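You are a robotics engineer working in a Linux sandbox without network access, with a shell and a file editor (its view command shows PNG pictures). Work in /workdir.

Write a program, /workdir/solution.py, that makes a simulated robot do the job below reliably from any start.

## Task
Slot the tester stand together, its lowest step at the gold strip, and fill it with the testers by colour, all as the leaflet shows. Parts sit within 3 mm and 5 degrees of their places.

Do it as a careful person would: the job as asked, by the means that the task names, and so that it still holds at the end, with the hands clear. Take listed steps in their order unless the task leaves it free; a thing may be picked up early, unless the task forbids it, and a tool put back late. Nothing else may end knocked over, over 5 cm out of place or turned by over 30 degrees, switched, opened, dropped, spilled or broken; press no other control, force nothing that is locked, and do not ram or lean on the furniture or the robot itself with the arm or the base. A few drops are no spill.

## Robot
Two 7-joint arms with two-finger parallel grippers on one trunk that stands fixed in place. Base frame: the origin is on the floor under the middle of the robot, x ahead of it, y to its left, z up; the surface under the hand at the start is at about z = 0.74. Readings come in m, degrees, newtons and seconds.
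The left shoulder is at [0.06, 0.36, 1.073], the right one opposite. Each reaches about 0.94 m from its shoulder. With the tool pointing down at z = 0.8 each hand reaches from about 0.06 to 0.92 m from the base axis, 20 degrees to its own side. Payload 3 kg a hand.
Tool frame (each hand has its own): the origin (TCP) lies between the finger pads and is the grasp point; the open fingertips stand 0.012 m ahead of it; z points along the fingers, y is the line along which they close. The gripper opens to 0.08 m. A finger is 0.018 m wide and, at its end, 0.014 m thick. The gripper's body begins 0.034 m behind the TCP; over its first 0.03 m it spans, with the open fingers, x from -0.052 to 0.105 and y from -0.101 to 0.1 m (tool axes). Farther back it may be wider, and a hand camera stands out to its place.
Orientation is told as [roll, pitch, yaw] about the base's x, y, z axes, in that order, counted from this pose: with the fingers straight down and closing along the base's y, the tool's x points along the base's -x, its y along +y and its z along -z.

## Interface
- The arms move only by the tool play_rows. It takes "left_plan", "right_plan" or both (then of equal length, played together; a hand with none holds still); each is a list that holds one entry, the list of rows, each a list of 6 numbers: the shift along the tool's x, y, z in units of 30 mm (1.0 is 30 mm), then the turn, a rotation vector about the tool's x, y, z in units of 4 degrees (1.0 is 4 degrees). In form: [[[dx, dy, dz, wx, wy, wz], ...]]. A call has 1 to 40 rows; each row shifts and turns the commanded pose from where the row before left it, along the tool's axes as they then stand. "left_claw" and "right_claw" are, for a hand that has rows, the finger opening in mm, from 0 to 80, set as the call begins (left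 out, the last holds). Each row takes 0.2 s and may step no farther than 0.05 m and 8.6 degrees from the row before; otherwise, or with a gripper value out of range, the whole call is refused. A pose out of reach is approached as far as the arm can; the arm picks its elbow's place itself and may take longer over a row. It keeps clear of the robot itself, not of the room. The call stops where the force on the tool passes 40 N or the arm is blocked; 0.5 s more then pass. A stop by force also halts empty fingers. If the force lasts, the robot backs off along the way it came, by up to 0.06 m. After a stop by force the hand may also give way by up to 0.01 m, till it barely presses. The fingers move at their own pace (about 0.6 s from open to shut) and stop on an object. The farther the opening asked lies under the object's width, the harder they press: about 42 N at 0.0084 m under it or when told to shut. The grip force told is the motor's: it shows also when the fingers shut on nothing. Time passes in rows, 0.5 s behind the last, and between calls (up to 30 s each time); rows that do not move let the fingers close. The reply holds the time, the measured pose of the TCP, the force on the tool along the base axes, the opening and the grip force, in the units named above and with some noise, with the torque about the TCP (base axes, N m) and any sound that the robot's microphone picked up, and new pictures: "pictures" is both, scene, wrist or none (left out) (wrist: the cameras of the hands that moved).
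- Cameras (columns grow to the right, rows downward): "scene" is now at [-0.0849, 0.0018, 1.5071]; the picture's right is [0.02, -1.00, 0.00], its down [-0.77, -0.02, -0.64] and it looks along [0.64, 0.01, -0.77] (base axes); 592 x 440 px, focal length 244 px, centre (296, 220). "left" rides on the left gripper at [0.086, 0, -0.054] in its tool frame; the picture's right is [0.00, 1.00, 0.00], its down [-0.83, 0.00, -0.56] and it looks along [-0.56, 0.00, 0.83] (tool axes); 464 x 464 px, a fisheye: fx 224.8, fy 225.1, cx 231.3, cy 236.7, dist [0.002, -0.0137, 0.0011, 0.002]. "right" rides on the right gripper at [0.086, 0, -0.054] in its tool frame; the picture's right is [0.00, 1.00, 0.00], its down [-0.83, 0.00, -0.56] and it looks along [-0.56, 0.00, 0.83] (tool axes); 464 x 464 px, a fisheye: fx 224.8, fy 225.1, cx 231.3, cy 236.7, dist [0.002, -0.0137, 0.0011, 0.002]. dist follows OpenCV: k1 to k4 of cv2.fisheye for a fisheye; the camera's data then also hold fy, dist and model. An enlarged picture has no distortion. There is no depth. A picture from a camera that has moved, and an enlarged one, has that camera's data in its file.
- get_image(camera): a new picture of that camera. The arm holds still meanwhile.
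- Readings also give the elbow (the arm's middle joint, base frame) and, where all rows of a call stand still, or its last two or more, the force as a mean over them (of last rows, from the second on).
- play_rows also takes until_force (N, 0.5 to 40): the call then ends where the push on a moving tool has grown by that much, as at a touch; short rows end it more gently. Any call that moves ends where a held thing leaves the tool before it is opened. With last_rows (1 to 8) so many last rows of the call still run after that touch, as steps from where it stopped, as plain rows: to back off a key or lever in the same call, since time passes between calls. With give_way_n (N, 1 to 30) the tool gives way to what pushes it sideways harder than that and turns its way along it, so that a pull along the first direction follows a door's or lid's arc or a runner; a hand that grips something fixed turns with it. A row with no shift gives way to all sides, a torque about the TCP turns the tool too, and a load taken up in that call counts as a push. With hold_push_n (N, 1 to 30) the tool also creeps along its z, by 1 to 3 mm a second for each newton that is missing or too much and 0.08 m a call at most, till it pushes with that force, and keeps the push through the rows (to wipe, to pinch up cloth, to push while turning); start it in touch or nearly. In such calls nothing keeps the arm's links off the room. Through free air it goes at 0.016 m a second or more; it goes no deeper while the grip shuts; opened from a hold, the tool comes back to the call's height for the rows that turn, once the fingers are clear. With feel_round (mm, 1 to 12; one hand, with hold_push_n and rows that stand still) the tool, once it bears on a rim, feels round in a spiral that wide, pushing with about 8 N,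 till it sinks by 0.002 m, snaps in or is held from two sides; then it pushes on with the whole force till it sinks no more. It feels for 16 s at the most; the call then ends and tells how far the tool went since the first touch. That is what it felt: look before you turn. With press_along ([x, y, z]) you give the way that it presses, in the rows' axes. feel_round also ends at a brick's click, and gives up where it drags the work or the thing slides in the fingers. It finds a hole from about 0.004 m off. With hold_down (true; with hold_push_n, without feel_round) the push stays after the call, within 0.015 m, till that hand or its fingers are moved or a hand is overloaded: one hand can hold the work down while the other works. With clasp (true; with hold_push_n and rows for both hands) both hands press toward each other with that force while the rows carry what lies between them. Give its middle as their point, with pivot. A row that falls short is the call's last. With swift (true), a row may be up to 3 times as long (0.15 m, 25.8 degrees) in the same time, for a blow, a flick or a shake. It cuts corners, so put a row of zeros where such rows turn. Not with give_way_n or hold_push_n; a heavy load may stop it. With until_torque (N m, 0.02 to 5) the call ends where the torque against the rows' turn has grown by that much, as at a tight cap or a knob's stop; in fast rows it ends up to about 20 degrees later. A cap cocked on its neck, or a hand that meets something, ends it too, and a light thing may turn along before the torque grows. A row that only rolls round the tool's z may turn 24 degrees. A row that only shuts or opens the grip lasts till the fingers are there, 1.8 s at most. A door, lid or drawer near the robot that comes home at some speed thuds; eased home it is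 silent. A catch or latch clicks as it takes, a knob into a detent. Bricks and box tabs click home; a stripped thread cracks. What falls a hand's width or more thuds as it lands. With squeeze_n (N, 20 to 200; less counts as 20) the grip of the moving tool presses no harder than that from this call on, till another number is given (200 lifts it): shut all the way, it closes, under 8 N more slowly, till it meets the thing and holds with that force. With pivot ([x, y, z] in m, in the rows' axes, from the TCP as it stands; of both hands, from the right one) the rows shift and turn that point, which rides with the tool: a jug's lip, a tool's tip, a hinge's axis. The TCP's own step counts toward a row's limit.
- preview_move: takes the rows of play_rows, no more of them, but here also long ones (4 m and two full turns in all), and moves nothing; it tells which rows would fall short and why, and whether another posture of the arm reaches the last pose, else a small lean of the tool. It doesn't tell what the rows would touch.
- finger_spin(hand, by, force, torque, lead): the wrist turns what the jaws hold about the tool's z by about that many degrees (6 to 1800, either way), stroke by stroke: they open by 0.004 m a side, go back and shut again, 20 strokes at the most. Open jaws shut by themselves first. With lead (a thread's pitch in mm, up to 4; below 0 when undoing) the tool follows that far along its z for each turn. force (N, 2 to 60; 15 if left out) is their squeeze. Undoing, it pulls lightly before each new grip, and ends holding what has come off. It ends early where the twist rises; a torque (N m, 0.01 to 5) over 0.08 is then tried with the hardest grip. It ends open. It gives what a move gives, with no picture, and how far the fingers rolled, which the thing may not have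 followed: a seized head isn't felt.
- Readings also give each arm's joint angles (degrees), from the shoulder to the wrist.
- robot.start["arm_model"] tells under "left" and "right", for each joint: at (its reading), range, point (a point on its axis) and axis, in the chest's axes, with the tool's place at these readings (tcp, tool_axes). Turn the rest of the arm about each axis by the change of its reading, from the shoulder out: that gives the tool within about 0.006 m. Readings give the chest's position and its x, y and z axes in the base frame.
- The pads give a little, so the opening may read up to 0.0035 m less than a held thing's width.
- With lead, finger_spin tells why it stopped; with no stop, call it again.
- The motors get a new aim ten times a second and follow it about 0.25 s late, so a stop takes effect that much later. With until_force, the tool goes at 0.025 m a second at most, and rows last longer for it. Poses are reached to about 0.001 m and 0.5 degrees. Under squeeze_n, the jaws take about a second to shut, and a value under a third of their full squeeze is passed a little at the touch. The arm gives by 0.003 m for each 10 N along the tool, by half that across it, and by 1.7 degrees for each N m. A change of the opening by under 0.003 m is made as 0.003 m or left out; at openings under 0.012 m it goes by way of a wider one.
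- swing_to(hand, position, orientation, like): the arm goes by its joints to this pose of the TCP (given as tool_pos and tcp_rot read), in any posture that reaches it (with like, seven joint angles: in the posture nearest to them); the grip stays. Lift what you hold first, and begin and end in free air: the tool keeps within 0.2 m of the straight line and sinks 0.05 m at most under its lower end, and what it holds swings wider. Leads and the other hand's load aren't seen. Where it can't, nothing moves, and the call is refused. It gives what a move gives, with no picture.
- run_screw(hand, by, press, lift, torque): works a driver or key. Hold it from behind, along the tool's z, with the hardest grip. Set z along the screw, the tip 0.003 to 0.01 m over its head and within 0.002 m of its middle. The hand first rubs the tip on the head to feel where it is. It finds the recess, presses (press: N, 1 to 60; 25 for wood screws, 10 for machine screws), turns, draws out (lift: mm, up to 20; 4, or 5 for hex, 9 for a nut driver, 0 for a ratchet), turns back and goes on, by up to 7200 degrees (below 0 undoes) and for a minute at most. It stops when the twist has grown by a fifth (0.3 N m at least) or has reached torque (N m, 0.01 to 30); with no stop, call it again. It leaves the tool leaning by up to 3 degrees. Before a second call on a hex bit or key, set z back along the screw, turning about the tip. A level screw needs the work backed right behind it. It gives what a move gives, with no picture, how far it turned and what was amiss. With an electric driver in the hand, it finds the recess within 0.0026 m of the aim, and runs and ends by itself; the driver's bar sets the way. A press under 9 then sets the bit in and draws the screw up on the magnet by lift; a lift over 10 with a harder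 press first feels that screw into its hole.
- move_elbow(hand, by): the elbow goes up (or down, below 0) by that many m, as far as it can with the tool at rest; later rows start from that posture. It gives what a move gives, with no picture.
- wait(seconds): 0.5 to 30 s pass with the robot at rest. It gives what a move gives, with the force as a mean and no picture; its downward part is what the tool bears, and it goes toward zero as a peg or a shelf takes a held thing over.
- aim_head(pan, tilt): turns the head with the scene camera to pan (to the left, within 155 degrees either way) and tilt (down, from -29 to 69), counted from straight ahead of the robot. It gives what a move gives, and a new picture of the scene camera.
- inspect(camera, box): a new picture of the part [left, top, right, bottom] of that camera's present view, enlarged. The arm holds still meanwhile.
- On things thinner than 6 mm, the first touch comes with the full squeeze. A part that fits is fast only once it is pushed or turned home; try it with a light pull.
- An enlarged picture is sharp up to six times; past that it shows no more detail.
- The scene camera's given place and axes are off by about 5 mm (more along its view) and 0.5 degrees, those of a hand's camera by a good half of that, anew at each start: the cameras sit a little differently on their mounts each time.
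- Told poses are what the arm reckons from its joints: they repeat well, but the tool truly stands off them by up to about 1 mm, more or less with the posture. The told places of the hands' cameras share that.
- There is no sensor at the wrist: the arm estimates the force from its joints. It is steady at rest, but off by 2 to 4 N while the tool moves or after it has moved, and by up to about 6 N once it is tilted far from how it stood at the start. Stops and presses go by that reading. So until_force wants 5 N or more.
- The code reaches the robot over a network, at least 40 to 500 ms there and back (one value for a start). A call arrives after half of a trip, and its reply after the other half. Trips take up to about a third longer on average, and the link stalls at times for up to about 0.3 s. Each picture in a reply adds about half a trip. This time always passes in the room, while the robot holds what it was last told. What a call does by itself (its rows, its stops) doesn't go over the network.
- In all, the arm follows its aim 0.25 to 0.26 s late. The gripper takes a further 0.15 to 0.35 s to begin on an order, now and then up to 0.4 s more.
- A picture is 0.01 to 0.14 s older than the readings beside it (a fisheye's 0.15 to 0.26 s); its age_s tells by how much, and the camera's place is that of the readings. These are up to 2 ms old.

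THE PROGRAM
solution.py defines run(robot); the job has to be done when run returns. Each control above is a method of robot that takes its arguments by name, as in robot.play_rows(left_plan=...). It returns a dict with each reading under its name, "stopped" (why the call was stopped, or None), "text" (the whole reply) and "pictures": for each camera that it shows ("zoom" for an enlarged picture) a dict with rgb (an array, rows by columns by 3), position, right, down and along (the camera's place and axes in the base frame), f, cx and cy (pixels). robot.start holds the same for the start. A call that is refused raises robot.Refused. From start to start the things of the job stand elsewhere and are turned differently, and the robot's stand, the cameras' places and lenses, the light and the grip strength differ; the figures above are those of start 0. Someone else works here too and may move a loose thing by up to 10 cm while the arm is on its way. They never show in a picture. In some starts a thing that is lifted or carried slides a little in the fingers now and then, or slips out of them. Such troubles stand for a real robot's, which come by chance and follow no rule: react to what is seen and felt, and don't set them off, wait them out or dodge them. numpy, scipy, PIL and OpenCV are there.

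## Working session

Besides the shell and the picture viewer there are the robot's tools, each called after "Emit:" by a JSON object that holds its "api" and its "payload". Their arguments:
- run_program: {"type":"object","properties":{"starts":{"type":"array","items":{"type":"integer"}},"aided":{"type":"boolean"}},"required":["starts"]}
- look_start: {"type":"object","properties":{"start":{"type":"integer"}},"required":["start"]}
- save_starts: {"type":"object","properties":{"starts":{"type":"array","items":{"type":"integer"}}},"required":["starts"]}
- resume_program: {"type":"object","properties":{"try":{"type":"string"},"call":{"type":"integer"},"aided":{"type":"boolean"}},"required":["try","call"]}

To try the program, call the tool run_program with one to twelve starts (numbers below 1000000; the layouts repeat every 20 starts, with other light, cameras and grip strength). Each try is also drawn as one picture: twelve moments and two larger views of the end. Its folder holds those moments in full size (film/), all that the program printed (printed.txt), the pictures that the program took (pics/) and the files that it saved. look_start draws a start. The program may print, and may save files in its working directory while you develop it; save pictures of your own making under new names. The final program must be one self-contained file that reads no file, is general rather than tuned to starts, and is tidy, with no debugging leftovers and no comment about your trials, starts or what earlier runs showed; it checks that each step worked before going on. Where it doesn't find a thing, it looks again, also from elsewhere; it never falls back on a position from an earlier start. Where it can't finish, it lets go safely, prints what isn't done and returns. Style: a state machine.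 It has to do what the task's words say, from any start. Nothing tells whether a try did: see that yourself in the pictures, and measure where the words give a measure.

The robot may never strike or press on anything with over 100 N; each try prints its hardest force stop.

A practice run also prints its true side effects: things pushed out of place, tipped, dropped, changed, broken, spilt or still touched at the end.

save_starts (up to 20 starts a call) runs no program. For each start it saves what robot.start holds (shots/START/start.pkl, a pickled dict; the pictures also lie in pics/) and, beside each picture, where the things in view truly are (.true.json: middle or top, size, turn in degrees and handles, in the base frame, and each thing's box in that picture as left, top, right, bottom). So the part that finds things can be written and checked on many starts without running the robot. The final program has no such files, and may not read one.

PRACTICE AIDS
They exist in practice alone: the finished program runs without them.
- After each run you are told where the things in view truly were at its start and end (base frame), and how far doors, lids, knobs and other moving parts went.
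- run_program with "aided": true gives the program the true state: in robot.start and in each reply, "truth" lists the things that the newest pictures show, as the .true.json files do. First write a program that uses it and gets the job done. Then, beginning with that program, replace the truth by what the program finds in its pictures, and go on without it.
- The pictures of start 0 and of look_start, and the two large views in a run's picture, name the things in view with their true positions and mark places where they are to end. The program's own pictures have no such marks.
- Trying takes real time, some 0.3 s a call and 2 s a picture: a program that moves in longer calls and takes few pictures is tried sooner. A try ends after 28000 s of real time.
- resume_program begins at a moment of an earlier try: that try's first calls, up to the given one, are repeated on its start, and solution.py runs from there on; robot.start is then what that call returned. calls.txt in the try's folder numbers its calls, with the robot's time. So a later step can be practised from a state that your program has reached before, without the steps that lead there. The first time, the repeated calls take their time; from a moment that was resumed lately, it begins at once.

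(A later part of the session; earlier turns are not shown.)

```bash
cd /workdir; cat src/30_kinematics.py src/40_arms.py src/50_world.py
```

```text
# ---------------------------------------------------------------------------------------------------
# The hand and the arm as geometry
# ---------------------------------------------------------------------------------------------------

DOWN = turn(y=180)  # the tool with its fingers straight down, closing along y, its camera toward -x
PALM = [box(-18, 18, -101, 101, -105, -34), box(-52, -18, -17, 17, -81, -45)]
CAMERA_AND_WRIST = [box(75, 110, -13, 13, -81, -47), box(18, 85, -13, 13, -102, -72), cylinder(90, -150, -108)]


def fingers(opening):
    return [box(-9, 9, side * opening / 2, side * (opening / 2 + thickness), *span)
            for side in (-1, 1) for thickness, span in ((14.5, (-12, 12)), (21, (-22, -12)), (26, (-34, -22)))]


@cache
def hand_skin(opening):
    return np.concatenate([solid.skin(7) for solid in fingers(opening)] + [solid.skin(12) for solid in PALM + CAMERA_AND_WRIST])


def tool_pose(position, yaw=0.0, lean=0.0):
    """The tool pointing down, turned by yaw, with the hand leaning toward its camera's side."""
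    return shift(*position) @ turn(z=yaw) @ turn(y=-lean) @ DOWN


class Chain:
    """An arm's joints; works on many postures at once."""
    LIMB_RADIUS = 68

    def __init__(self, model, chest):
        self.rest = np.array(model["at"], float)
        self.axes = unit(model["axis"]) @ chest[:3, :3].T
        self.points = apply(chest, np.array(model["point"]) * 1000)
        self.low, self.high = np.array(model["range"], float).T
        axes = Rotation.from_matrix(np.array(model["tool_axes"]).T).as_matrix()
        self.tool = chest @ frame(np.array(model["tcp"]) * 1000, axes)
        self.shoulder = self.points[0]

    def forward(self, joints):
        """The tool's poses, and each joint's axis and point."""
        pose = np.tile(np.eye(4), (len(joints), 1, 1))
        axes, points = [], []
        for axis, point, angle in zip(self.axes, self.points, np.radians(joints - self.rest).T):
            axes.append(pose[:, :3, :3] @ axis)
            points.append(pose[:, :3, :3] @ point + pose[:, :3, 3])
            step = np.tile(np.eye(4), (len(joints), 1, 1))
            step[:, :3, :3] = Rotation.from_rotvec(angle[:, None] * axis).as_matrix()
            step[:, :3, 3] = point - step[:, :3, :3] @ point
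            pose = pose @ step
        return pose @ self.tool, np.stack(axes, 1), np.stack(points, 1)

    def limbs(self, joints):
        """The middles of balls that fill the forearm and the wrist."""
        _, _, points = self.forward(joints)
        return points[:, 3, None] + (points[:, 4] - points[:, 3])[:, None] * np.linspace(0, 1, 7)[:, None]

    def first_guess(self, poses):
        """Elbow-up postures that face the poses, with the last joint turned to suit them."""
        offset = poses[:, :3, 3] - 200 * poses[:, :3, 2] - self.shoulder
        joints = np.tile([0.0, 25, 0, 95, 0, 60, 0], (len(poses), 1))
        joints[:, 0] = np.degrees(np.arctan2(offset[:, 1], offset[:, 0])) * np.sign(self.axes[0, 2])
        tools, axes, _ = self.forward(joints)
        across = np.cross(tools[:, :3, 1], poses[:, :3, 1])
        roll = np.degrees(np.arctan2((across * axes[:, 6]).sum(1), (tools[:, :3, 1] * poses[:, :3, 1]).sum(1)))
        middle = (self.low[6] + self.high[6]) / 2
        joints[:, 6] = (roll - middle + 180) % 360 - 180 + middle
        return joints

    def solve(self, poses, guess=None):
        """Postures for the poses, and for each the room (degrees) left to the joints' ends; below 0 if out of reach."""
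        poses = np.asarray(poses)
        joints = self.first_guess(poses) if guess is None else np.array(np.broadcast_to(guess, (len(poses), 7)))
        low = np.maximum(self.low, [-180, -180, -180, 30, -180, -180, -360])
        for step in range(30):
            tools, axes, points = self.forward(joints)
            twist = Rotation.from_matrix(poses[:, :3, :3] @ tools[:, :3, :3].transpose(0, 2, 1)).as_rotvec()
            error = np.c_[(poses[:, :3, 3] - tools[:, :3, 3]) / 300, twist]
            jacobian = np.concatenate([np.cross(axes, tools[:, None, :3, 3] - points) / 300, axes], 2)
            solver = jacobian @ np.linalg.inv(jacobian.transpose(0, 2, 1) @ jacobian + 0.002 * np.eye(6))
            crowding = np.maximum(low + 25 - joints, 0) - np.maximum(joints + 25 - self.high, 0)
            wish = np.radians(0.8 * crowding - joints * [0, 0, 0.25, 0, 0.05, 0, 0])[..., None] * (step < 24)
            change = wish + solver @ (error[..., None] - jacobian.transpose(0, 2, 1) @ wish)
            joints += np.clip(np.degrees(change[..., 0]), -20, 20)
        room = np.minimum(joints - low, self.high - joints).min(1)
        return joints, np.where(np.abs(error).max(1) < 0.003, room, -99.0)

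# ---------------------------------------------------------------------------------------------------
# Driving the robot
# ---------------------------------------------------------------------------------------------------

class Stopped(Exception):
    """A move that should have been free met something, or lost what it carried."""


class Link:
    """The robot's controls, and its latest readings."""

    def __init__(self, robot):
        self.robot, self.reply = robot, robot.start

    def call(self, control, **arguments):
        self.reply = getattr(self.robot, control)(**arguments)
        return self.reply

    def close_up(self, points):
        """The part of the scene picture that shows the points, enlarged."""
        whole = View(self.reply["pictures"]["scene"])
        pixels = np.clip(whole.pixels(points), 0, whole.size)
        frame_box = [int(value) for value in (*pixels.min(0), *pixels.max(0))]
        return self.robot.inspect(camera="scene", box=frame_box)["pictures"]["zoom"]


class Arm:
    """One arm: its readings, its moves, its camera and what it holds."""

    def __init__(self, link, side):
        start = link.robot.start
        chest = frame(np.array(start["chest position"]) * 1000, np.array(start["chest axes"]).T)
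        self.link, self.side = link, side
        self.chain = Chain(start["arm_model"][side], chest)
        self.aim = self.pose
        self.camera_correction = np.eye(4)

    def reading(self, name):
        return np.array(self.link.reply[f"{self.side}_{name}"], float)

    @property
    def pose(self):
        axes = Rotation.from_euler("xyz", self.reading("tcp_rot"), degrees=True).as_matrix()
        return frame(self.reading("tool_pos") * 1000, axes) @ DOWN

    @property
    def joints(self):
        return self.reading("joint angles")

    @property
    def gap(self):
        return float(self.reading("finger_gap")) * 1000

    def play(self, rows, opening=None, **options):
        """Play rows of changes in mm and degrees; tells whether they ran to their end."""
        if opening is not None:
            options[f"{self.side}_claw"] = float(opening)
        rows = (np.array(rows) / (30, 30, 30, 4, 4, 4)).tolist()
        return not self.link.call("play_rows", **{f"{self.side}_plan": [rows]}, **options)["stopped"]

    def glide(self, *poses, step=45, rest=0, **options):
        """Go through the poses in straight lines; with until_force, tells whether the tool met nothing."""
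        rows, here = [], self.aim
        for pose in poses:
            change = change_of(inverse(here) @ pose)
            count = int(max(np.linalg.norm(change[:3]) / step, np.linalg.norm(change[3:]) / 8)) + 1
            stations = [nudge(change * k / count) for k in range(count + 1)]
            rows += [change_of(inverse(a) @ b) for a, b in zip(stations, stations[1:])]
            here = pose
        rows += [np.zeros(6)] * rest
        through = all(self.play(rows[k:k + 40], **options) for k in range(0, len(rows), 40))
        self.note_arrival(here)
        if not through and "until_force" not in options:
            raise Stopped(self.link.reply["stopped"])
        return through

    def set_fingers(self, opening):
        self.play([np.zeros(6)], opening)

    def feel_for_pocket(self):
        """Push down lightly and feel round till the held thing sinks in."""
        self.play([np.zeros(6)] * 3, hold_push_n=10, feel_round=3, press_along=(-self.aim[2, :3]).tolist())
        self.aim = self.pose

    def drag(self, way, push):
        """Press the fingertips on what they touch, and draw it along the way (x, y) in short steps."""
        goal = self.pose[:2, 3] + way
        for _ in range(int(np.linalg.norm(way) / 8) + 12):
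            force, left = self.reading("contact_force")[2], goal - self.pose[:2, 3]
            if np.linalg.norm(left) < 3:
                break
            along = unit(left) * min(np.linalg.norm(left), 8) * (force > 0.7 * push)
            step = np.r_[along, np.clip((force - push) / 3.5, -5, 2)]
            self.aim = shift(*step) @ self.aim
            if not self.play([np.r_[step @ self.aim[:3, :3] / 3, 0, 0, 0]] * 3):
                raise Stopped(self.link.reply["stopped"])
        self.glide(raised(self.pose, 3), raised(self.pose, 20), step=6)

    def swing(self, poses, joints):
        """Go by the joints to the last of the poses, in free air; through them in rows if the robot finds no way."""
        end = poses[-1]
        angles = Rotation.from_matrix((end @ inverse(DOWN))[:3, :3]).as_euler("xyz", degrees=True)
        try:
            self.link.call("swing_to", hand=self.side, position=(end[:3, 3] / 1000).tolist(),
                           orientation=angles.tolist(), like=np.array(joints).tolist())
            self.note_arrival(end)
        except self.link.robot.Refused:
            self.glide(*poses)
        if self.link.reply["stopped"] or distance(self.pose, end) > 10:
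            raise Stopped(self.link.reply["stopped"])

    def note_arrival(self, pose):
        """Rows go on from the pose last commanded, unless the tool was kept from it."""
        miss = change_of(inverse(pose) @ self.pose)
        self.aim = pose if np.linalg.norm(miss[:3]) < 1.5 and np.linalg.norm(miss[3:]) < 0.8 else self.pose

    def look(self, *poses, **options):
        """Go through the poses, come to rest and take a picture."""
        self.glide(*poses, rest=2, pictures="wrist", **options)
        return View(self.link.reply["pictures"][self.side], self.camera_correction,
                    moved(fingers(self.gap) + PALM, self.pose))

# ---------------------------------------------------------------------------------------------------
# The things of the job, and where they are
# ---------------------------------------------------------------------------------------------------

# The leaflet's steps from the top one down, each from left to right as seen from the gold strip.
LEAFLET_ROWS = (
    ("spray", SPRAY, BOTTLE_POCKETS, ("pink", "purple", "teal", "black")),
    ("dropper", DROPPER, BOTTLE_POCKETS, ("brown", "red", "orange", "blue")),
    ("pot", POT, POT_POCKETS, ("white", "yellow", "green")),
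)
TESTER_MATERIALS = {"black": "black sign", "brown": "brown walnut"}
POCKET_FLOOR = 4
MOST_FAILURES = 8  # for one thing


@dataclass
class Grip:
    tool: np.ndarray  # the tool's pose in the thing's frame
    width: float      # the gap between the fingers when they hold it
    opening: float    # the gap while they go round it
    cost: float = 0.0

    @property
    def release(self):
        return self.width + 8


@dataclass(eq=False)
class Thing:
    name: str
    shape: Shape
    looks: Looks = None
    grips: list = ()
    turns: tuple = (0,)       # turns about its upright axis that leave it the same
    seat: np.ndarray = None   # its place on the plinth
    depth: float = 0.0        # how far it slides down into that place
    supports: tuple = ()      # the things that take it there
    entry: tuple = ()         # poses, counted from the seat, by which it goes in
    parent: object = None     # the plinth, the rack or the arm that bears it; None on the table
    local: np.ndarray = None  # its pose on the parent; None while it is not found
    grasped: np.ndarray = None  # its pose in the fingers when they shut, or after it last slid in them
    failures: int = 0         # steps with it that went wrong
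    bad_tries: tuple = ()     # the arm, grip and turn of each of those
    catches: int = 0          # times that it caught on its way in

    @property
    def pose(self):
        return self.local if self.parent is None else self.parent.pose @ self.local

    @property
    def is_round(self):
        return isinstance(self.shape, Turned)

    def set(self, pose, parent=None):
        self.parent, self.local = parent, pose if parent is None else inverse(parent.pose) @ pose

    def forget(self):
        self.parent = self.local = None

    def height_over(self, pose, goal):
        """How far the thing at pose stands over the goal, at its worst point."""
        points = np.zeros((1, 3)) if self.is_round else self.shape.skin
        return float((apply(pose, points) - apply(goal, points))[:, 2].max())


def corner_first(along, height, tilt):
    """A cheek tipped over the front corner of its tenon."""
    return shift(along - 80, 0, height - 14) @ turn(y=-tilt) @ shift(80, 0, 14)


def make_parts(plinth):
    """The stand's parts, in the order in which they go on."""
    cheek_grips = [Grip(tool_pose((along, 0, height), yaw, lean), 9, 26, cost) for along, height, yaw, lean, cost in
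                   ((31, 64, 0, 20, 0), (24, 70, 0, 11, 0.5), (24, 76, 0, 20, 1.2), (24, 76, 0, 30, 1.4), (24, 76, 180, -24, 1.6))]
    # The corner dips into the slot and slides up to its end; then the rest of the tenon is sure to fit.
    entry = (corner_first(4, 20, 4), corner_first(4, 8, 4), corner_first(-1.2, 8, 4), corner_first(-1.2, 7, 0))
    cheeks = tuple(Thing(f"{side} cheek", CHEEK, None, cheek_grips, (0,), shift(x, 5) @ turn(z=90), 14, (plinth,), entry)
                   for side, x in (("left", -CHEEK_X), ("right", CHEEK_X)))
    brace_grips = [Grip(tool_pose((-50, 0, 30), 0, lean), 6, 24, abs(lean) / 50) for lean in (0, 12, -10)]
    brace = Thing("cross brace", BRACE, None, brace_grips, (0, 180), shift(0, 10, 12), 40, cheeks)
    sign_grips = [Grip(tool_pose((-55, 0, 89), 0, 20), 6, 24)]
    sign = Thing("header sign", SIGN, None, sign_grips, (0, 180), shift(0, 92, 99), 36, cheeks)
    shelves = []
    for name, (middle, height) in zip(("pot shelf", "middle shelf", "top shelf"), STEPS):
        shape, webs = (POT_SHELF, (-32, 32)) if name == "pot shelf" else (BOTTLE_SHELF, (0, -50, 50))
        grips = [Grip(tool_pose((x, 0, 17.2), 90), 26.5, 35, abs(x) / 100) for x in webs]
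        shelves.append(Thing(name, shape, shelf_looks(shape), grips, (0, 180), shift(0, middle + 5, height), 12, cheeks))
    return [*cheeks, brace, *shelves, sign]


def make_testers(shelves):
    """The testers, in the order in which they go in."""
    testers = []
    for (kind, shape, pockets, colours), shelf in zip(LEAFLET_ROWS, shelves[::-1]):
        height, width = (31, 39.5) if shape is POT else (69.5, 18.5)
        grips = [Grip(tool_pose((0, 0, height), 0, lean), width, width + 13, abs(lean - 20) / 40) for lean in (20, 28, 10, 0)]
        for x, colour in zip(pockets, colours):
            testers.append(Thing(f"{colour} {kind}", shape, tester_looks(shape, TESTER_MATERIALS.get(colour, colour)), grips,
                                 tuple(range(0, 360, 15)), shelf.seat @ shift(x, 0, POCKET_FLOOR), 12 - POCKET_FLOOR, (shelf,)))
    return testers


class World:
    """What is known of the table, kept up to date from the pictures."""

    def __init__(self):
        self.plinth = Thing("plinth", PLINTH, PLINTH_LOOKS)
        self.rack = Thing("rack", RACK, RACK_LOOKS)
        self.leaflet = Thing("leaflet", LEAFLET, LEAFLET_LOOKS)
        self.parts = make_parts(self.plinth)
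        self.cheeks, self.brace, self.shelves, self.sign = self.parts[:2], self.parts[2], self.parts[3:6], self.parts[6]
        self.racked = [*self.cheeks, self.brace, self.sign]
        self.testers = make_testers(self.shelves)
        self.things = [self.plinth, self.rack, self.leaflet] + self.parts + self.testers
        self.table = None  # the outline of the table's top

    def children(self, parent):
        return [thing for thing in self.things if thing.parent is parent and thing.local is not None]

    def missing(self):
        return [thing for thing in self.things if thing.local is None]

    def unseated(self):
        return [thing for thing in self.parts + self.testers if thing.parent is not self.plinth]

    def waiting(self):
        """What is still to be seated, in order; a tester that was given up doesn't hold up the others."""
        return [thing for thing in self.unseated() if not (thing.is_round and thing.failures >= MOST_FAILURES)]

    def held(self):
        return [thing for thing in self.things if isinstance(thing.parent, Arm)]

    def frame_of(self, root):
        """The root with the flat parts that it bears."""
        return [root] + [child for child in self.children(root) if not child.is_round]

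    def loose_testers(self):
        return [thing for thing in self.children(None) if thing.is_round]

    def solids(self, without=()):
        return [solid for thing in self.things if thing.local is not None and thing not in without
                for solid in moved(thing.shape.solids, thing.pose)]

    def on_table(self, points, margin):
        return all(cv2.pointPolygonTest(self.table, (float(x), float(y)), True) > margin for x, y, *_ in points)

    def fit_group(self, members, root, views, prior, jumps=2):
        """Measure the pose of root by the edges of members, which are root itself or things that it bears."""
        shape = Shape()
        for member in members:
            shape.add(member.shape, inverse(root.pose) @ member.pose)
        return fit_pose(shape, views, root.pose, prior, self.solids(members), jumps=jumps)

    def measure(self, thing, views, within=5.0):
        """Measure a thing that stands on the table, with all that it bears."""
        if thing.is_round:
            return fit_pose(thing.shape, views, thing.pose, (within, within, 0, 0, 0, 0), self.solids([thing]))
        return self.fit_group(self.frame_of(thing), thing, views, (within, within, 0, 0, 0, 1 + within / 5), 2 + (within > 10))

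    def measure_seat(self, thing, seat, view):
        """Where a thing's seat is; None if the picture doesn't show the stand."""
        if not self.track(self.plinth, view):
            return None
        members = thing.supports if thing.is_round else self.frame_of(self.plinth)
        fit = self.fit_group(members, self.plinth, [view], (1.2, 1.2, 1.2, 0, 0, 0.3), jumps=1)
        return (fit.pose if fit.quality > 0.4 else self.plinth.pose) @ seat

    def measure_hold(self, thing, view, blockers=()):
        """Measure how a thing sits in the fingers; tells whether the picture shows it there."""
        arm, best = thing.parent, None
        if arm.gap < 2:
            thing.forget()
            return False
        start, pivot = arm.pose @ thing.grasped, inverse(thing.grasped)
        for drop, slide, twist in ((0, 1.2, 0.5), (6, 5, 2), (18, 5, 2), (6, 10, 14)):
            fit = fit_pose(thing.shape, [view], raised(start, -drop), (slide, 1, slide, 0.5, twist, 0.5), blockers, pivot)
            if best is None or fit.beats(best):
                thing.set(fit.pose, arm)
                thing.grasped, best = thing.local if best else thing.grasped, fit
            if best.quality > 0.85:
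                break
        return best.quality > 0.3

    def is_seated(self, thing, views):
        """Whether the pictures show a thing down in its seat."""
        seat, blockers = thing.pose, self.solids([thing])
        fit = fit_pose(thing.shape, views, seat, (1.5, 1.5, 3, 1, 1, 1), blockers)
        return fit.quality > 0.45 and thing.height_over(fit.pose, seat) < 5.5

    def find(self, thing, views, near=None):
        """Look for a thing on the table, or on its part near a pose; tells whether it was found."""
        if thing.looks is None:
            return thing.local is not None
        area = self.table if near is None else overlap(self.table, rectangle(-150, 150, -150, 150) + near[:2, 3])
        found = thing.looks.find(views, self.solids([thing] + self.children(thing)), area)
        if thing in self.shelves:
            found = [(merit, pose) for merit, pose in found if shelf_kind(views, pose) is thing.shape]
        if not found or found[0][0] < 0.3:
            return False
        thing.set(found[0][1])
        if thing is self.rack:
            for part, (_, slot) in zip(self.racked, RACK_SLOTS):
                if part.local is None:
                    part.parent, part.local = thing, slot
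        return True

    def track(self, thing, view, least_shown=0.0):
        """Follow a thing that stands on the table in a new picture; tells whether the picture shows it."""
        fit = self.measure(thing, [view])
        if fit.count < 25 or fit.shown < least_shown:
            return False
        if fit.quality < 0.6 and not thing.is_round:
            wide = self.measure(thing, [view], within=16)
            fit = wide if wide.beats(fit) else fit
        blockers = self.solids([thing] + self.children(thing))
        if fit.quality > 0.5 and (not thing.is_round or thing.looks.score([view], fit.pose, blockers) > 0.3):
            thing.set(fit.pose)
            return True
        return self.find(thing, [view], near=thing.pose)

    def track_around(self, point, view, target):
        """Follow the target and what stands near the point; tells whether the picture shows the target."""
        shown = self.track(target, view)
        for thing in self.children(None):
            if thing not in (target, self.leaflet) and np.linalg.norm(thing.pose[:2, 3] - point[:2]) < 200:
                self.track(thing, view, least_shown=0.7 if thing.is_round else 0.3)
        return shown
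```

```bash
cd /workdir; cat src/60_planning.py
```

```text
# ---------------------------------------------------------------------------------------------------
# Planning: which arm, which grip, which way
# ---------------------------------------------------------------------------------------------------

LEAST_ROOM = 5.0    # degrees to a joint's end
LEAST_GAP = 3.0     # between the hand and what it must not touch
RULED_OUT = -99.0
HOOK = tool_pose((1.7, 0, -4.7), 0, -35) @ shift(9, 0, -12)  # the open fingertips with their edges in a slot
SEAT_TURNS = {0: 0.0, 12: 0.15, -12: 0.15, 24: 0.4, -24: 0.4}  # a tester goes in with the camera toward the gold strip


def spread(points, poses):
    return points @ poses[:, :3, :3].transpose(0, 2, 1) + poses[:, None, :3, 3]


@dataclass
class Plan:
    """One thing's way: the arm takes it, turned by turn, with the grip, and sets it at the goal."""
    thing: Thing
    arm: Arm
    grip: Grip
    turn: float
    goal: np.ndarray = None  # on the plinth if seating, else in the base frame
    seating: bool = False

    @property
    def pick(self):
        return self.thing.pose @ turn(z=self.turn) @ self.grip.tool


class Planner:
    def __init__(self, world, arms):
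        self.world, self.arms = world, arms

    def room(self, arm, poses):
        """The joints' room at each pose and on the way down to it, and the postures there."""
        poses = np.array(poses)
        joints, room = arm.chain.solve(np.concatenate([poses, raised(poses, 120)]))
        return room.reshape(2, -1).min(0), joints[:len(poses)]

    def rate(self, arm, poses, opening, solids):
        """How well the arm can work at each pose, from 0 to 2; far below 0 where it can't."""
        room, joints = self.room(arm, poses)
        merits, reached = np.full(len(room), RULED_OUT), room > LEAST_ROOM
        if reached.any():
            skins = spread(hand_skin(opening), np.array(poses)[reached])
            gaps = np.minimum(clearance(skins, solids), clearance(arm.chain.limbs(joints[reached]), solids) - Chain.LIMB_RADIUS)
            across = np.maximum(-np.array(poses)[reached, 1, 3] * np.sign(arm.chain.shoulder[1]) - 80, 0)
            merit = np.minimum(room[reached], 30) / 30 + np.minimum(gaps, 15) / 15 - across / 250
            merits[reached] = np.where((gaps > LEAST_GAP) & (skins[..., 2].min(1) > TABLE_Z + 1), merit, RULED_OUT)
        return merits

    def seat_goals(self, thing):
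        """The poses on the plinth in which a thing may be seated, with their costs."""
        if thing.is_round:
            return [(thing.seat @ turn(z=90 + yaw), cost) for yaw, cost in SEAT_TURNS.items()]
        return [(thing.seat @ turn(z=yaw), yaw / 600) for yaw in thing.turns]

    def plan(self, thing, arms, goals, seating=False, ignoring=()):
        """The best plan that brings a thing to one of the goals, or None."""
        solids = self.world.solids([thing, *ignoring, *self.world.held()])
        base = self.world.plinth.pose if seating else np.eye(4)
        best, best_merit = None, RULED_OUT / 2
        for arm in arms:
            for grip in thing.grips:
                picks = [thing.pose @ turn(z=yaw) @ grip.tool for yaw in thing.turns]
                takes = self.rate(arm, picks, grip.opening, solids) - [angle_between(arm.aim, pick) / 500 for pick in picks]
                takes -= [sum(0.3 * (1 + (tried is grip and abs(yaw - turned) < 40)) for by, tried, turned in thing.bad_tries if by is arm)
                          for yaw in thing.turns]
                puts = np.zeros(1)
                if goals and takes.max() > RULED_OUT / 2:
                    puts = self.rate(arm, [base @ goal @ grip.tool for goal, _ in goals], grip.release, solids)
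                    puts -= [cost for _, cost in goals]
                merit = takes.max() + puts.max() - grip.cost - distance(arm.aim, picks[0]) / 3000
                if merit > best_merit:
                    goal = goals[puts.argmax()][0] if goals else None
                    best, best_merit = Plan(thing, arm, grip, thing.turns[takes.argmax()], goal, seating), merit
        return best

    def plan_seating(self, thing, arms, ignoring=()):
        return self.plan(thing, arms, self.seat_goals(thing), True, ignoring)

    def plan_held(self, thing, goals, seating):
        """The best way to set a thing at one of the goals as it sits in the fingers, or None."""
        arm, grip = thing.parent, thing.grips[0]
        base = self.world.plinth.pose if seating else np.eye(4)
        poses = [base @ goal @ inverse(thing.local) for goal, _ in goals]
        merits = self.rate(arm, poses, grip.release, self.world.solids(self.world.held())) - [cost for _, cost in goals]
        return Plan(thing, arm, grip, 0, goals[merits.argmax()][0], seating) if merits.max() > RULED_OUT / 2 else None

    def is_clear(self, plan):
        return self.rate(plan.arm, [plan.pick], plan.grip.opening, self.world.solids([plan.thing]))[0] > RULED_OUT

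    def hand_space(self, plan):
        """Points on the hand where the plan takes and seats its thing."""
        poses = np.array([plan.pick, self.world.plinth.pose @ plan.goal @ plan.grip.tool])
        return spread(hand_skin(plan.grip.opening), poses).reshape(-1, 3)

    def seating_room(self, thing, arm, bases):
        """The joints' room for seating a thing with the arm, at each pose of the plinth."""
        goals, grips = [goal for goal, _ in self.seat_goals(thing)], thing.grips
        if thing.is_round:
            goals, grips = goals[:1], grips[:1]
        elif thing.local is not None and thing.parent not in self.arms:
            grips = [grip for grip in grips
                     if self.room(arm, [thing.pose @ turn(z=yaw) @ grip.tool for yaw in thing.turns])[0].max() > LEAST_ROOM]
        if not grips:
            return np.full(len(bases), RULED_OUT)
        poses = [base @ goal @ grip.tool for base in bases for goal in goals for grip in grips]
        return self.room(arm, poses)[0].reshape(len(bases), -1).max(1)

    def spare_goals(self, thing, keep_clear=()):
        """Free places from where an arm can seat the thing later, with their costs."""
        world = self.world
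        if thing in world.racked:
            slot = RACK_SLOTS[world.racked.index(thing)][1]
            return [(world.rack.pose @ slot @ turn(z=yaw), 0.0) for yaw in thing.turns]
        solids = world.solids([thing])
        spots = [shift(*spot, TABLE_Z) for spot in grid(np.arange(320, 720, 25), np.arange(-450, 451, 25))]
        footprint = thing.shape.skin[::6] * (1, 1, 0) + (0, 0, 15)
        skins = spread(footprint, np.array(spots))
        gaps = clearance(skins, solids)
        if len(keep_clear):
            gaps = np.minimum(gaps, cKDTree(keep_clear[:, :2]).query(skins[..., :2])[0].min(1))
        takers = [arm for arm in self.arms if self.seating_room(thing, arm, [world.plinth.pose])[0] > LEAST_ROOM] or self.arms
        costs = [min(distance(spot, frame(arm.chain.shoulder)) for arm in takers) for spot in spots]
        costs = np.maximum(np.array(costs) - 700, 0) / 50 - np.minimum(gaps, 70) / 40
        costs += [distance(spot, thing.pose) / 800 for spot in spots]
        best = [i for i in np.argsort(costs) if gaps[i] > 22 and world.on_table(skins[i, ::4], 20)][:40]
        return [(spots[i] @ turn(z=yaw), costs[i]) for i in best for yaw in ((0, 90, 180, 270) if thing.is_round else (0, 180))]

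    def plinth_way(self, goal):
        """Points that the plinth covers on its way to a pose."""
        start = self.world.plinth.pose
        poses = [shift(*(share * (goal - start)[:3, 3])) @ start for share in np.linspace(0, 1, 8)]
        return spread(slab(-135, 135, -112, 112, -14, 15), np.array(poses)).reshape(-1, 3)

    def workplace(self):
        """The nearest pose to which the plinth can be drawn so that all the seats are in reach; None if it is there."""
        world = self.world
        fixed = world.solids([world.plinth, *world.children(world.plinth), *world.testers])
        offsets = sorted(grid(np.arange(-300, 101, 20), np.arange(-160, 161, 20)), key=np.linalg.norm)
        bases = [shift(*offset) @ world.plinth.pose for offset in offsets]
        least = min(12.0, clearance(self.plinth_way(bases[0]), fixed) - 2)
        bases = bases[:1] + [base for base in bases[1:] if world.on_table(apply(base, border(135, 112, 0)[::5]), 5)
                             and clearance(self.plinth_way(base), fixed) > least]
        best, best_room = None, RULED_OUT
        for batch in [bases[:1]] + [bases[k:k + 25] for k in range(1, len(bases), 25)]:
            rooms = np.min([np.max([self.seating_room(thing, arm, batch) for arm in self.arms], 0)
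                            for thing in world.waiting()], 0)
            for base, room in zip(batch, rooms):
                if room > best_room + 1:
                    best, best_room = base, room
                if room > (LEAST_ROOM + 4 if base is bases[0] else LEAST_ROOM + 12):
                    return None if base is bases[0] else base
        return None if best is bases[0] else best

    def plan_drag(self, goal, arms):
        """The arm and the tool's pose on the plinth for drawing it to a pose by one of its slots, or None."""
        plinth = self.world.plinth
        y = 5 + np.copysign(23, (inverse(plinth.pose) @ goal)[1, 3])  # a finger lies against the slot's leading end
        hooks = np.array([shift(x, y) @ turn(z=yaw) @ HOOK for x in (-CHEEK_X, CHEEK_X) for yaw in (0, 180)])
        solids = self.world.solids([plinth])
        merits = np.array([sum(self.rate(arm, base @ hooks, 80, solids) for base in (plinth.pose, goal)) for arm in arms])
        arm, hook = np.unravel_index(merits.argmax(), merits.shape)
        return (arms[arm], hooks[hook]) if merits.max() > RULED_OUT / 2 else None

    def viewpoint(self, arm, point, yaw, height):
        """A pose within reach from which the hand's camera, turned by yaw from the arm's bearing, sees the point."""
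        way = np.array(point[:2]) - arm.chain.shoulder[:2]
        yaw = np.degrees(np.arctan2(way[1], way[0])) + yaw * (1 if arm.side == "right" else -1)
        spots = [point[:2] - unit(way) * back for back in range(0, 400, 20)]
        poses = [tool_pose((*spot, TABLE_Z + height), yaw, -10) @ shift(x=-25) for spot in spots]
        return poses[int(np.argmax(np.minimum(self.rate(arm, poses, 80, self.world.solids()), 1.4)))]

    def route(self, arm, goal):
        """The lowest clear way over to the goal: the pose to rise to, and for each swing its poses and last posture."""
        held = self.world.children(arm)
        skin = np.concatenate([hand_skin(round(arm.gap))[::3]] + [apply(thing.local, thing.shape.skin) for thing in held])
        solids = self.world.solids(held)
        for other in self.arms:
            if other is not arm:
                solids += moved(fingers(other.gap) + PALM + CAMERA_AND_WRIST, other.pose)
        shares = np.linspace(0, 1, 25)
        best, best_gap = None, -np.inf
        for stations in self.ways(arm, goal):
            joints = np.concatenate([a + shares[:, None] * (b - a) for (_, a), (_, b) in zip(stations, stations[1:])])
            tools = arm.chain.forward(joints)[0]
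            skins = spread(skin, tools)
            gaps = np.minimum(clearance(skins, solids), skins[..., 2].min(1) - TABLE_Z)
            gaps = np.minimum(gaps, clearance(arm.chain.limbs(joints), solids) - Chain.LIMB_RADIUS + 10)
            gap = (gaps - np.interp(np.linspace(0, 1, len(gaps)), (0, 0.2, 0.8, 1), (18, 35, 35, 18))).min()
            if gap > best_gap:
                best, best_gap = (stations, joints, tools), gap
            if gap > 0:
                break
        stations, joints, tools = best
        swings = []
        for first, (end, last) in zip(range(0, len(tools), 25), stations[1:]):
            leg = tools[first:first + 25, :3, 3]
            strays = np.linalg.norm(leg - leg[0] - shares[:, None] * (leg[-1] - leg[0]), axis=1).max() > 150
            if strays or leg[:, 2].min() < min(leg[0, 2], leg[-1, 2]) - 35:
                swings.append((tools[first + 3:first + 13:3], joints[first + 12]))
                first += 12
            swings.append(([*tools[first + 3:first - first % 25 + 24:3], end], last))
        return stations[0][0], swings

    def ways(self, arm, goal):
        """Ever higher ways to the goal, straight or by way of the arm's own side, as lists of (pose, posture)."""
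        heights = np.arange(min(arm.aim[2, 3], goal[2, 3]), 1250, 25)
        columns = []
        for pose, guess in ((arm.aim, arm.joints), (goal, None)):
            poses = [raised(pose, max(0, height - pose[2, 3])) for height in heights]
            joints, room = arm.chain.solve(poses, guess)
            highest = np.maximum.accumulate(np.where(room > 2, np.arange(len(poses)), 0))
            columns.append([(poses[k], joints[k]) for k in highest])
        for height, start, end in zip(heights, *columns):
            yield [start, end]
            if height > 1050:
                hub = frame((420, 0.5 * arm.chain.shoulder[1], height), end[0][:3, :3])
                joints, room = arm.chain.solve([hub], end[1])
                if room[0] > 2:
                    yield [start, (hub, joints[0]), end]
```

```bash
cd /workdir; cat src/70_job.py; cat dev/log.py
```

```text
# ---------------------------------------------------------------------------------------------------
# The job
# ---------------------------------------------------------------------------------------------------

MOST_STEPS = 120    # for the whole job
DRAG_PUSH = 16      # N on the plinth while it is drawn over the table
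SEARCH_SPOTS = ((400, -480), (400, 480), (640, -520), (640, 520), (400, -170), (400, 170), (720, -170), (720, 170))
RETRY_SHIFTS = ((0, 0), (0, 0), (1.2, 0), (-1.2, 0), (0, 1.0), (0, -1.0), (2.2, 0), (-2.2, 0))  # along the tool's x and y


class Job:
    """A state machine: each state is a method that returns the next one."""

    def __init__(self, robot):
        self.link = Link(robot)
        self.left, self.right = self.arms = [Arm(self.link, side) for side in ("left", "right")]
        self.world = World()
        self.planner = Planner(self.world, self.arms)
        self.scene_correction = np.eye(4)
        self.plan = None
        self.workplace = None  # where the plinth is to be drawn
        self.surveyed = False
        self.steps = 0

    def run(self):
        state = self.survey
        while state:
            try:
                state = state()
            except (Stopped, self.link.robot.Refused):
                state = self.recover

    # -- States -------------------------------------------------------------------------------------

    def survey(self):
        """Find the things from the head, and set all three cameras right against the plinth."""
        world = self.world
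        scene = self.scene_views()
        world.table = table_outline(View(self.link.reply["pictures"]["scene"]))
        for thing in (world.plinth, world.rack, world.leaflet):
            world.find(thing, scene)
        if world.plinth.local is None and not self.look_for([world.plinth]):
            return self.finish
        for arm in self.arms:
            self.calibrate(arm)
        self.scene_correction, _ = fit_camera([scene], world.plinth.pose, (5, 5, 7, 0.5, 0.5, 0.5), 0.3, world.solids([world.plinth]))
        for thing in world.things[1:]:
            world.find(thing, scene)
        self.look_for(world.missing(), from_head=False)
        self.workplace = self.planner.workplace()
        self.surveyed = True
        return self.choose

    def choose(self):
        """Plan the next step."""
        world, planner = self.world, self.planner
        waiting = world.waiting()
        self.steps += 1
        if not waiting or waiting[0].failures >= MOST_FAILURES or self.steps > MOST_STEPS:
            return self.finish
        thing, sign = waiting[0], world.sign
        free = [arm for arm in self.arms if not world.children(arm)]
        for held in world.held():
            if held is thing or held is not sign:
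                return self.choose_for_held(held, held is thing and self.workplace is None)
        if thing.local is None:
            return self.search
        if self.workplace is not None:
            way = planner.plinth_way(self.workplace)
            return self.clear(way, 12, free) or self.draw_plinth
        if thing is world.brace and sign.parent is world.rack:
            self.plan = planner.plan(sign, free, [])
            return self.take if self.plan else self.failed(thing)
        self.plan = planner.plan_seating(thing, free)
        if self.plan:
            return self.take
        self.plan = planner.plan_seating(thing, self.arms, [tester for tester in world.loose_testers() if tester is not thing])
        if self.plan and self.plan.arm not in free:
            return self.hand_over
        if self.plan:
            return self.clear(planner.hand_space(self.plan), 30, free, spare=thing) or self.failed(thing)
        thing.failures += 1
        if not thing.is_round or max(planner.seating_room(thing, arm, [world.plinth.pose])[0] for arm in free) < LEAST_ROOM:
            self.workplace = planner.workplace()
            return self.choose
        return self.set_aside(thing, free)

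    def choose_for_held(self, thing, seating):
        """Plan where a thing that is in the fingers goes."""
        planner = self.planner
        self.plan = planner.plan_held(thing, planner.seat_goals(thing), True) if seating else None
        if self.plan:
            return self.put
        thing.failures += seating
        if thing is self.world.sign:
            return self.hand_over
        self.plan = planner.plan_held(thing, planner.spare_goals(thing), False)
        return self.lay_down if self.plan else self.finish

    def clear(self, space, gap, arms, spare=None):
        """Plan to set aside the tester that is most in the way of the points in space; None if none is within gap."""
        gaps = {tester: clearance(space, moved(tester.shape.solids, tester.pose))
                for tester in self.world.loose_testers() if tester is not spare}
        return self.set_aside(min(gaps, key=gaps.get), arms, space) if min(gaps.values(), default=gap) < gap else None

    def set_aside(self, thing, arms, keep_clear=()):
        """Plan to stand a tester elsewhere on the table: out of the way, or within the other arm's reach."""
        self.plan = self.planner.plan(thing, arms, self.planner.spare_goals(thing, keep_clear))
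        return self.take if self.plan else self.failed(self.world.waiting()[0])

    def failed(self, thing):
        thing.failures += 1
        if self.plan and self.plan.thing is thing:
            thing.bad_tries += ((self.plan.arm, self.plan.grip, self.plan.turn),)
        return self.choose

    def search(self):
        """Look all over the table for the next thing."""
        thing = self.world.waiting()[0]
        if not self.look_for([thing]):
            thing.failures += MOST_FAILURES // 2
        return self.choose

    def draw_plinth(self):
        """Draw the plinth over the table by one of its slots, to where all its seats are in reach."""
        world, plinth = self.world, self.world.plinth
        drag = self.planner.plan_drag(self.workplace, [arm for arm in self.arms if not world.children(arm)])
        plinth.failures += 1
        if not drag or plinth.failures > MOST_FAILURES:
            self.workplace = None
            return self.choose
        arm, hook = drag
        hover = raised(plinth.pose @ hook, 110)
        self.park(self.other(arm))
        self.travel(arm, hover)
        view = arm.look(hover, opening=80)
        if world.track_around(self.workplace[:3, 3], view, plinth) and distance(raised(plinth.pose @ hook, 110), hover) < 10:
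            arm.glide(raised(plinth.pose @ hook, 12), step=25, rest=1)
            arm.glide(raised(plinth.pose @ hook, -3), until_force=8)
            arm.drag((self.workplace - plinth.pose)[:2, 3], DRAG_PUSH)
            plinth.set(shift(*(arm.pose - plinth.pose @ hook)[:2, 3]) @ plinth.pose)
            world.track(plinth, arm.look(raised(arm.aim, 100)))
        self.workplace = self.planner.workplace()
        return self.choose

    def take(self):
        """Look at the thing from close above, grip it and lift it."""
        world, plan = self.world, self.plan
        arm, thing = plan.arm, plan.thing
        self.park(self.other(arm))
        hover = self.hover_over(plan)
        self.travel(arm, hover)
        view = arm.look(hover, opening=plan.grip.opening)
        if not world.track_around(hover[:3, 3], view, thing.parent or thing):
            if thing.parent is None:
                thing.forget()
            return self.failed(thing)
        if distance(self.hover_over(plan), hover) > 15 or not self.planner.is_clear(plan) or not self.grasp(plan):
            return self.failed(thing)
        arm.glide(raised(arm.aim, 25), step=10)
        return self.choose if plan.goal is None else self.put if plan.seating else self.lay_down

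    def hand_over(self):
        """Pass the sign to the other hand."""
        sign = self.world.sign
        giver, taker = sign.parent, self.other(sign.parent)
        meeting = shift(470, 0, 960) @ turn(z=90 if giver is self.right else -90)
        self.park(taker)
        self.travel(giver, meeting @ inverse(sign.local))
        if not self.world.measure_hold(sign, giver.look(meeting @ inverse(sign.local))):
            return self.failed(sign)
        plan = Plan(sign, taker, sign.grips[0], 180)
        hover = self.hover_over(plan)
        self.travel(taker, hover @ shift(z=-60))
        view = taker.look(hover, opening=plan.grip.opening)
        hand = moved(fingers(giver.gap) + PALM, giver.pose)
        sign.set(fit_pose(SIGN, [view], sign.pose, (2, 2, 1.5, 0.3, 0.5, 0.5), hand).pose, giver)
        leaver = taker
        if self.grasp(plan):
            giver.set_fingers(plan.grip.opening + 10)
            leaver = giver
        leaver.glide(leaver.aim @ shift(z=-100))
        self.park(leaver)
        return self.choose if leaver is giver else self.failed(sign)

    def put(self):
        """Carry the thing over its seat, line it up by the camera, slide it down and let go."""
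        world, plan = self.world, self.plan
        arm, thing = plan.arm, plan.thing
        self.park(self.other(arm))
        goal = expected = world.plinth.pose @ plan.goal
        self.travel(arm, raised(goal, thing.depth + 40) @ inverse(thing.local))
        for stage in range(2):
            low = raised(goal, thing.depth + 14) @ inverse(thing.local)
            if stage:
                arm.glide(raised(low, arm.aim[2, 3] - low[2, 3]), raised(low, 20), step=30)
                arm.glide(low, until_force=9)
            view = arm.look()
            goal = world.measure_seat(thing, plan.goal, view) if world.measure_hold(thing, view) else None
            if goal is None or distance(goal, expected) > 12:
                return self.failed(thing)
        if not self.slide_in(plan, goal):
            thing.catches += 1
            arm.glide(raised(arm.aim, thing.depth + 20), step=10)
            return self.failed(thing)
        arm.set_fingers(plan.grip.release)
        thing.parent, thing.local = world.plinth, plan.goal
        return self.check

    def check(self):
        """Back away and see whether the thing stands in its seat."""
        world, plan = self.world, self.plan
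        arm, thing = plan.arm, plan.thing
        for _ in range(2):
            view = arm.look(raised(arm.aim, 55), step=20)
            if world.track(world.plinth, view) and world.is_seated(thing, [view]):
                return self.choose
        thing.forget()
        return self.failed(thing)

    def lay_down(self):
        """Stand the held thing on the table, or back in the rack."""
        plan = self.plan
        arm, thing = plan.arm, plan.thing
        self.park(self.other(arm))
        self.travel(arm, raised(plan.goal, thing.depth + 40) @ inverse(thing.local))
        self.world.measure_hold(thing, arm.look())
        if thing.local is None:
            return self.failed(thing)
        arm.glide(*[raised(plan.goal, thing.depth + height) @ inverse(thing.local) for height in (40, 6)], step=30)
        arm.glide(raised(plan.goal, -4) @ inverse(thing.local), until_force=9)
        arm.set_fingers(plan.grip.release)
        thing.set(plan.goal, self.world.rack if thing in self.world.racked else None)
        arm.glide(raised(arm.aim, 55), step=20)
        return self.choose

    def recover(self):
        """After a stop or a refusal: see what the hands still hold, and start the step anew."""
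        self.steps += 5
        for arm in self.arms:
            arm.aim = arm.pose
            for thing in self.world.children(arm):
                if arm.gap < 2:
                    thing.forget()
        if self.steps > MOST_STEPS + 20:
            return self.report
        if not self.surveyed:
            return self.survey if self.steps < MOST_STEPS else self.finish
        return self.failed(self.plan.thing) if self.plan else self.choose

    def finish(self):
        """Set down what the hands still hold, and take them away."""
        for thing in self.world.held():
            self.plan = self.planner.plan_held(thing, self.planner.spare_goals(thing), False)
            if self.plan:
                return self.lay_down
        for arm in self.arms:
            self.park(arm)
        return self.report

    def report(self):
        undone = [thing.name for thing in self.world.unseated()]
        print("Not done: " + ", ".join(undone) if undone else "The stand is built and filled.")

    # -- Moves --------------------------------------------------------------------------------------

    def other(self, arm):
        return self.right if arm is self.left else self.left

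    def travel(self, arm, goal):
        """Rise, and swing over to a pose at or above the goal."""
        if distance(arm.aim, goal) > 3 or angle_between(arm.aim, goal) > 2:
            start, swings = self.planner.route(arm, goal)
            if distance(start, arm.aim) > 1:
                arm.glide(start)
            for poses, joints in swings:
                arm.swing(poses, joints)

    def park(self, arm):
        side = 1 if arm is self.left else -1
        if distance(arm.aim, shift(360, side * 600, 1130)) > 10:
            yaw = -side * 90 if self.world.children(arm) else 0
            self.travel(arm, tool_pose((360, side * 600, 1130), yaw, 20 * bool(yaw)))

    def hover_over(self, plan):
        """The pose over the grip at which the fingertips are well above the thing and any tester."""
        top = max(apply(plan.thing.pose, plan.thing.shape.skin)[:, 2].max() - 40 * (plan.thing.shape is CHEEK), TABLE_Z + 90)
        return raised(plan.pick, top + 30 - plan.pick[2, 3])

    def grasp(self, plan):
        """Go down from the hover and shut the fingers; tells whether they hold the thing."""
        arm, grip, hover = plan.arm, plan.grip, self.hover_over(plan)
        arm.glide(hover, raised(plan.pick, min(36, hover[2, 3] - plan.pick[2, 3])), step=25)
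        arm.glide(plan.pick, until_force=10)
        if distance(arm.pose, plan.pick) < 4:
            arm.set_fingers(0)
            if abs(arm.gap + 0.8 - grip.width) < 2.5:
                plan.thing.set(plan.thing.pose @ turn(z=plan.turn), arm)
                plan.thing.grasped = plan.thing.local
                return True
            arm.set_fingers(grip.opening)
        arm.glide(hover)
        return False

    def slide_in(self, plan, goal):
        """Lower the held thing to its goal; tells whether it got there."""
        arm, thing = plan.arm, plan.thing
        aside = goal[:3, :3] @ inverse(thing.local)[:3, :2] @ RETRY_SHIFTS[thing.catches % len(RETRY_SHIFTS)]
        way = [*(thing.entry or [shift(z=thing.depth + 6)]), shift(z=-2.5)]
        way = [shift(*aside[:2]) @ goal @ pose @ inverse(thing.local) for pose in way]
        arm.glide(way[0], rest=1)
        arm.glide(*way[1:], until_force=14 if thing in self.world.shelves else 9)
        if not thing.is_round:
            blockers = self.world.solids([thing])
            return self.world.measure_hold(thing, arm.look(), blockers) and thing.height_over(thing.pose, goal) < 4
        if thing.height_over(thing.pose, goal) > 4:
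            arm.feel_for_pocket()
        return arm.gap > 2 and thing.height_over(thing.pose, goal) < 4

    # -- Looks --------------------------------------------------------------------------------------

    def scene_views(self):
        """Enlarged pictures of the table's left and right half, with the arms out of the way."""
        for arm in self.arms:
            self.park(arm)
        self.link.call("aim_head", pan=0, tilt=50)
        halves = [np.array([(200, y, TABLE_Z) for y in ys] + [(950, y, 900) for y in ys]) for ys in ((-20, 580), (-580, 20))]
        return [View(self.link.close_up(half), self.scene_correction) for half in halves]

    def look_at(self, arm, point, yaw, height):
        self.park(self.other(arm))
        self.travel(arm, self.planner.viewpoint(arm, point, yaw, height))
        return arm.look()

    def look_for(self, things, from_head=True):
        """Look from the head and then from place after place, till the things are found; tells whether they are."""
        for spot in [None] * from_head + list(SEARCH_SPOTS):
            if all(thing.local is not None for thing in things):
                break
            if spot is None:
                views = self.scene_views()
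            else:
                arm = self.left if spot[1] > 0 else self.right
                views = [self.look_at(self.other(arm) if self.world.children(arm) else arm, spot, 0, 270)]
            for thing in self.world.missing():
                self.world.find(thing, views)
        return all(thing.local is not None for thing in things)

    def calibrate(self, arm):
        """Set a hand's camera right by looking at the plinth from three sides."""
        plinth = self.world.plinth
        for height in (200, 230, 180):
            shots = [[self.look_at(arm, plinth.pose[:3, 3], yaw, height)] for yaw in (-40, 40, 120)]
            correction, fit = fit_camera(shots, plinth.pose, (4, 4, 4, 0.4, 0.4, 0.4), 8, self.world.solids([plinth]))
            if fit.quality > 0.85:
                arm.camera_correction = correction
                plinth.set(fit.pose)
                return
            self.world.find(plinth, shots[-1])


def run(robot):
    Job(robot).run()


# ===================== DEV LOGGING (not part of the final program) =====================
import time as _time, pickle as _pickle, traceback as _tb
_log=open('log.txt','w'); _J=[None]; _n=[0]; _fits=[]; _calls=[0]
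np.set_printoptions(precision=1,suppress=True,linewidth=200)
def L(*a):
    t=_J[0].link.reply['time_s'] if _J[0] else 0
    print('%5.1f #%d'%(t,_calls[0]),*a,file=_log,flush=True)
def _six(p): return np.r_[p[:3,3],yaw_of(p)]
_NAMES={id(v):k for k,v in list(globals().items()) if isinstance(v,Shape)}
_fit_pose=fit_pose
def fit_pose(shape,views,pose,prior,blockers=(),pivot=np.eye(4),jumps=2):
    f=_fit_pose(shape,views,pose,prior,blockers,pivot,jumps)
    if len(views)==1 and hasattr(views[0],'tag'):
        L('      fit',_NAMES.get(id(shape),'group%d'%len(shape.solids)),'pr',prior[0],'d',change_of(inverse(pose@pivot)@f.pose@pivot),'q %.2f'%f.quality,f.count,'%.1f'%f.shown)
        v=views[0]
        if not hasattr(v,'ov'): v.ov=cv2.resize((v.rgb[...,::-1]*255).astype(np.uint8),None,fx=2,fy=2,interpolation=cv2.INTER_CUBIC)
        P,_=shape.edges(apply(inverse(f.pose),v.eye)); P=apply(f.pose,P); ok=np.ones(len(P),bool)
        for s in list(blockers)+v.hand: ok&=~s.hides(v.eye,P+unit(v.eye-P),-0.2)
        for u in (v.pixels(P[ok])+0.5)*2-0.5:
            if 0<=u[0]<v.ov.shape[1]-1 and 0<=u[1]<v.ov.shape[0]-1: v.ov[int(u[1]+.5),int(u[0]+.5)]=(0,255,0) if f.quality>0.5 else (0,0,255)
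        _dirty[v.tag]=v
    return f
_dirty={}
def _flush():
    for k,v in _dirty.items(): cv2.imwrite('ov_%03d.jpg'%k,v.ov,[1,88])
    _dirty.clear()
_look=Arm.look
def look(self,*a,**k):
    v=_look(self,*a,**k); v.tag=_calls[0]; L('   LOOK',self.side,v.tag); _snap(v); return v
Arm.look=look
def _snap(v):
    J=_J[0]; W=J.world
    st={'things':[(t.name,None if t.local is None else t.pose,getattr(t.parent,'name',getattr(t.parent,'side',None))) for t in W.things],
        'corr':{a.side:a.camera_correction for a in J.arms},'scene':J.scene_correction,'tools':{a.side:(a.pose,a.gap,a.joints) for a in J.arms},
        'truth':J.link.reply.get('truth')}
    _pickle.dump(st,open('st_%03d.pkl'%_calls[0],'wb'))
_call=Link.call
def call(self,control,**a):
    _flush(); _calls[0]+=1
    try: r=_call(self,control,**a)
    except Exception as e: L('   REFUSED',control,e); raise
    side=a.get('hand') or ('left' if 'left_plan' in a else 'right')
    if control!='aim_head':
        opt={k:v for k,v in a.items() if k in('until_force','hold_push_n','feel_round','left_claw','right_claw')}
        extra=[l for l in r['text'].split('\n') if not l.startswith(('time_s','left_','right_','chest','head pan','stopped in')) and l.strip() and 'joints allow' not in l]
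        L('   ',control[:5],side[0],len(a.get(side+'_plan',[[]])[0]),opt or '',np.array(r[side+'_tool_pos'])*1000,np.array(r[side+'_tcp_rot']),'F',np.array(r[side+'_contact_force']),'gap %.1f'%(r[side+'_finger_gap']*1000),('STOP '+r['stopped'].split('; the commanded')[0].split('): ')[-1][:90]) if r['stopped'] else '',' | '.join(extra)[:200])
    return r
Link.call=call
_close=Link.close_up
def close_up(self,p): _calls[0]+=1; return _close(self,p)
Link.close_up=close_up
_find=World.find
def find(self,thing,views,near=None):
    r=_find(self,thing,views,near)
    if thing.looks is not None: L('   find',thing.name,r,_six(thing.pose) if r else '','near' if near is not None else '')
    return r
World.find=find
_slide=Job.slide_in
def slide_in(self,plan,goal):
    home=goal@inverse(plan.thing.local); _miss[0]=-1
    r=_slide(self,plan,goal); L('   SLIDE',plan.thing.name,plan.arm.side[0],r,'end-home',plan.arm.pose[:3,3]-home[:3,3],'miss %.1f'%_miss[0],'fails',plan.thing.failures); return r
_miss=[0]; _tmiss=Thing.height_over
def miss(self,a,b): _miss[0]=_tmiss(self,a,b); return _miss[0]
Thing.height_over=miss
_seated=World.is_seated
def is_seated(self,thing,views):
    r=_seated(self,thing,views); L('   SEATED',thing.name,r,'h %.1f'%_miss[0]); return r
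World.is_seated=is_seated
_hold=World.measure_hold
def measure_hold(self,thing,view,*a):
    g=thing.grasped; r=_hold(self,thing,view,*a)
    if thing.local is not None and thing.grasped is not g: L('   SLID',thing.name,change_of(thing.grasped@inverse(g)))
    if not r: L('   HOLD False',thing.name)
    return r
World.measure_hold=measure_hold
Job.slide_in=slide_in
def _pname(p): return getattr(p,'name',getattr(p,'side',None))
def _save(J):
    st={'things':{t.name:(t.local,_pname(t.parent),t.failures) for t in J.world.things},'corr':[a.camera_correction for a in J.arms],
        'aim':[a.aim for a in J.arms],'scene':J.scene_correction,'table':J.world.table,'workplace':J.workplace,'calls':_calls[0],
        'start':{k:J.link.robot.start[k] for k in('arm_model','chest position','chest axes')}}
    _pickle.dump(st,open('job_%03d.pkl'%_calls[0],'wb'))
def _restore(robot,st):
    robot.start.update(st['start']); J=Job(robot); P={_pname(x):x for x in J.world.things+J.arms}; P[None]=None
    for n,(l,p,f) in st['things'].items(): P[n].local,P[n].parent,P[n].grasped=l,P[p],l
    for a,c,m in zip(J.arms,st['corr'],st['aim']): a.camera_correction,a.aim=c,m
    J.scene_correction,J.world.table,J.workplace=st['scene'],st['table'],st['workplace']; _calls[0]=st['calls']
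    J.survey=J.choose; J.surveyed=True
    return J
def _wrap(name):
    f=getattr(Job,name)
    def g(self,*a,**k):
        p=self.plan; t=_time.process_time()
        L('STATE',name,*((p.thing.name,p.arm.side,'turn',p.turn,'grip',[i for i,x in enumerate(p.thing.grips) if x is p.grip],'seating',p.seating) if p and name in('take','put') else [getattr(x,'name','') for x in a[:1]]))
        if name=='choose': _save(self)
        r=f(self,*a,**k); _flush()
        if name=='survey': L('workplace',None if self.workplace is None else _six(self.workplace))
        return r
    setattr(Job,name,g)
_fc=fit_camera
def fit_camera(*a):
    c,f=_fc(*a); L('   camera',change_of(c),_six(f.pose),'q %.2f'%f.quality); return c,f
for _s in ('recover','set_aside','look_for','report','survey','choose','take','put','check','hand_over','finish','failed','search','draw_plinth','review','press_home','lost','lay_down'):
    if hasattr(Job,_s): _wrap(_s)
def run(robot):
    _J[0]=_restore(robot,_pickle.loads(RESUME)) if 'RESUME' in globals() else Job(robot)
    if 'dev_setup' in globals(): dev_setup(_J[0])
    try: _J[0].run()
    except BaseException: L(_tb.format_exc()); raise
    finally: _flush()
```

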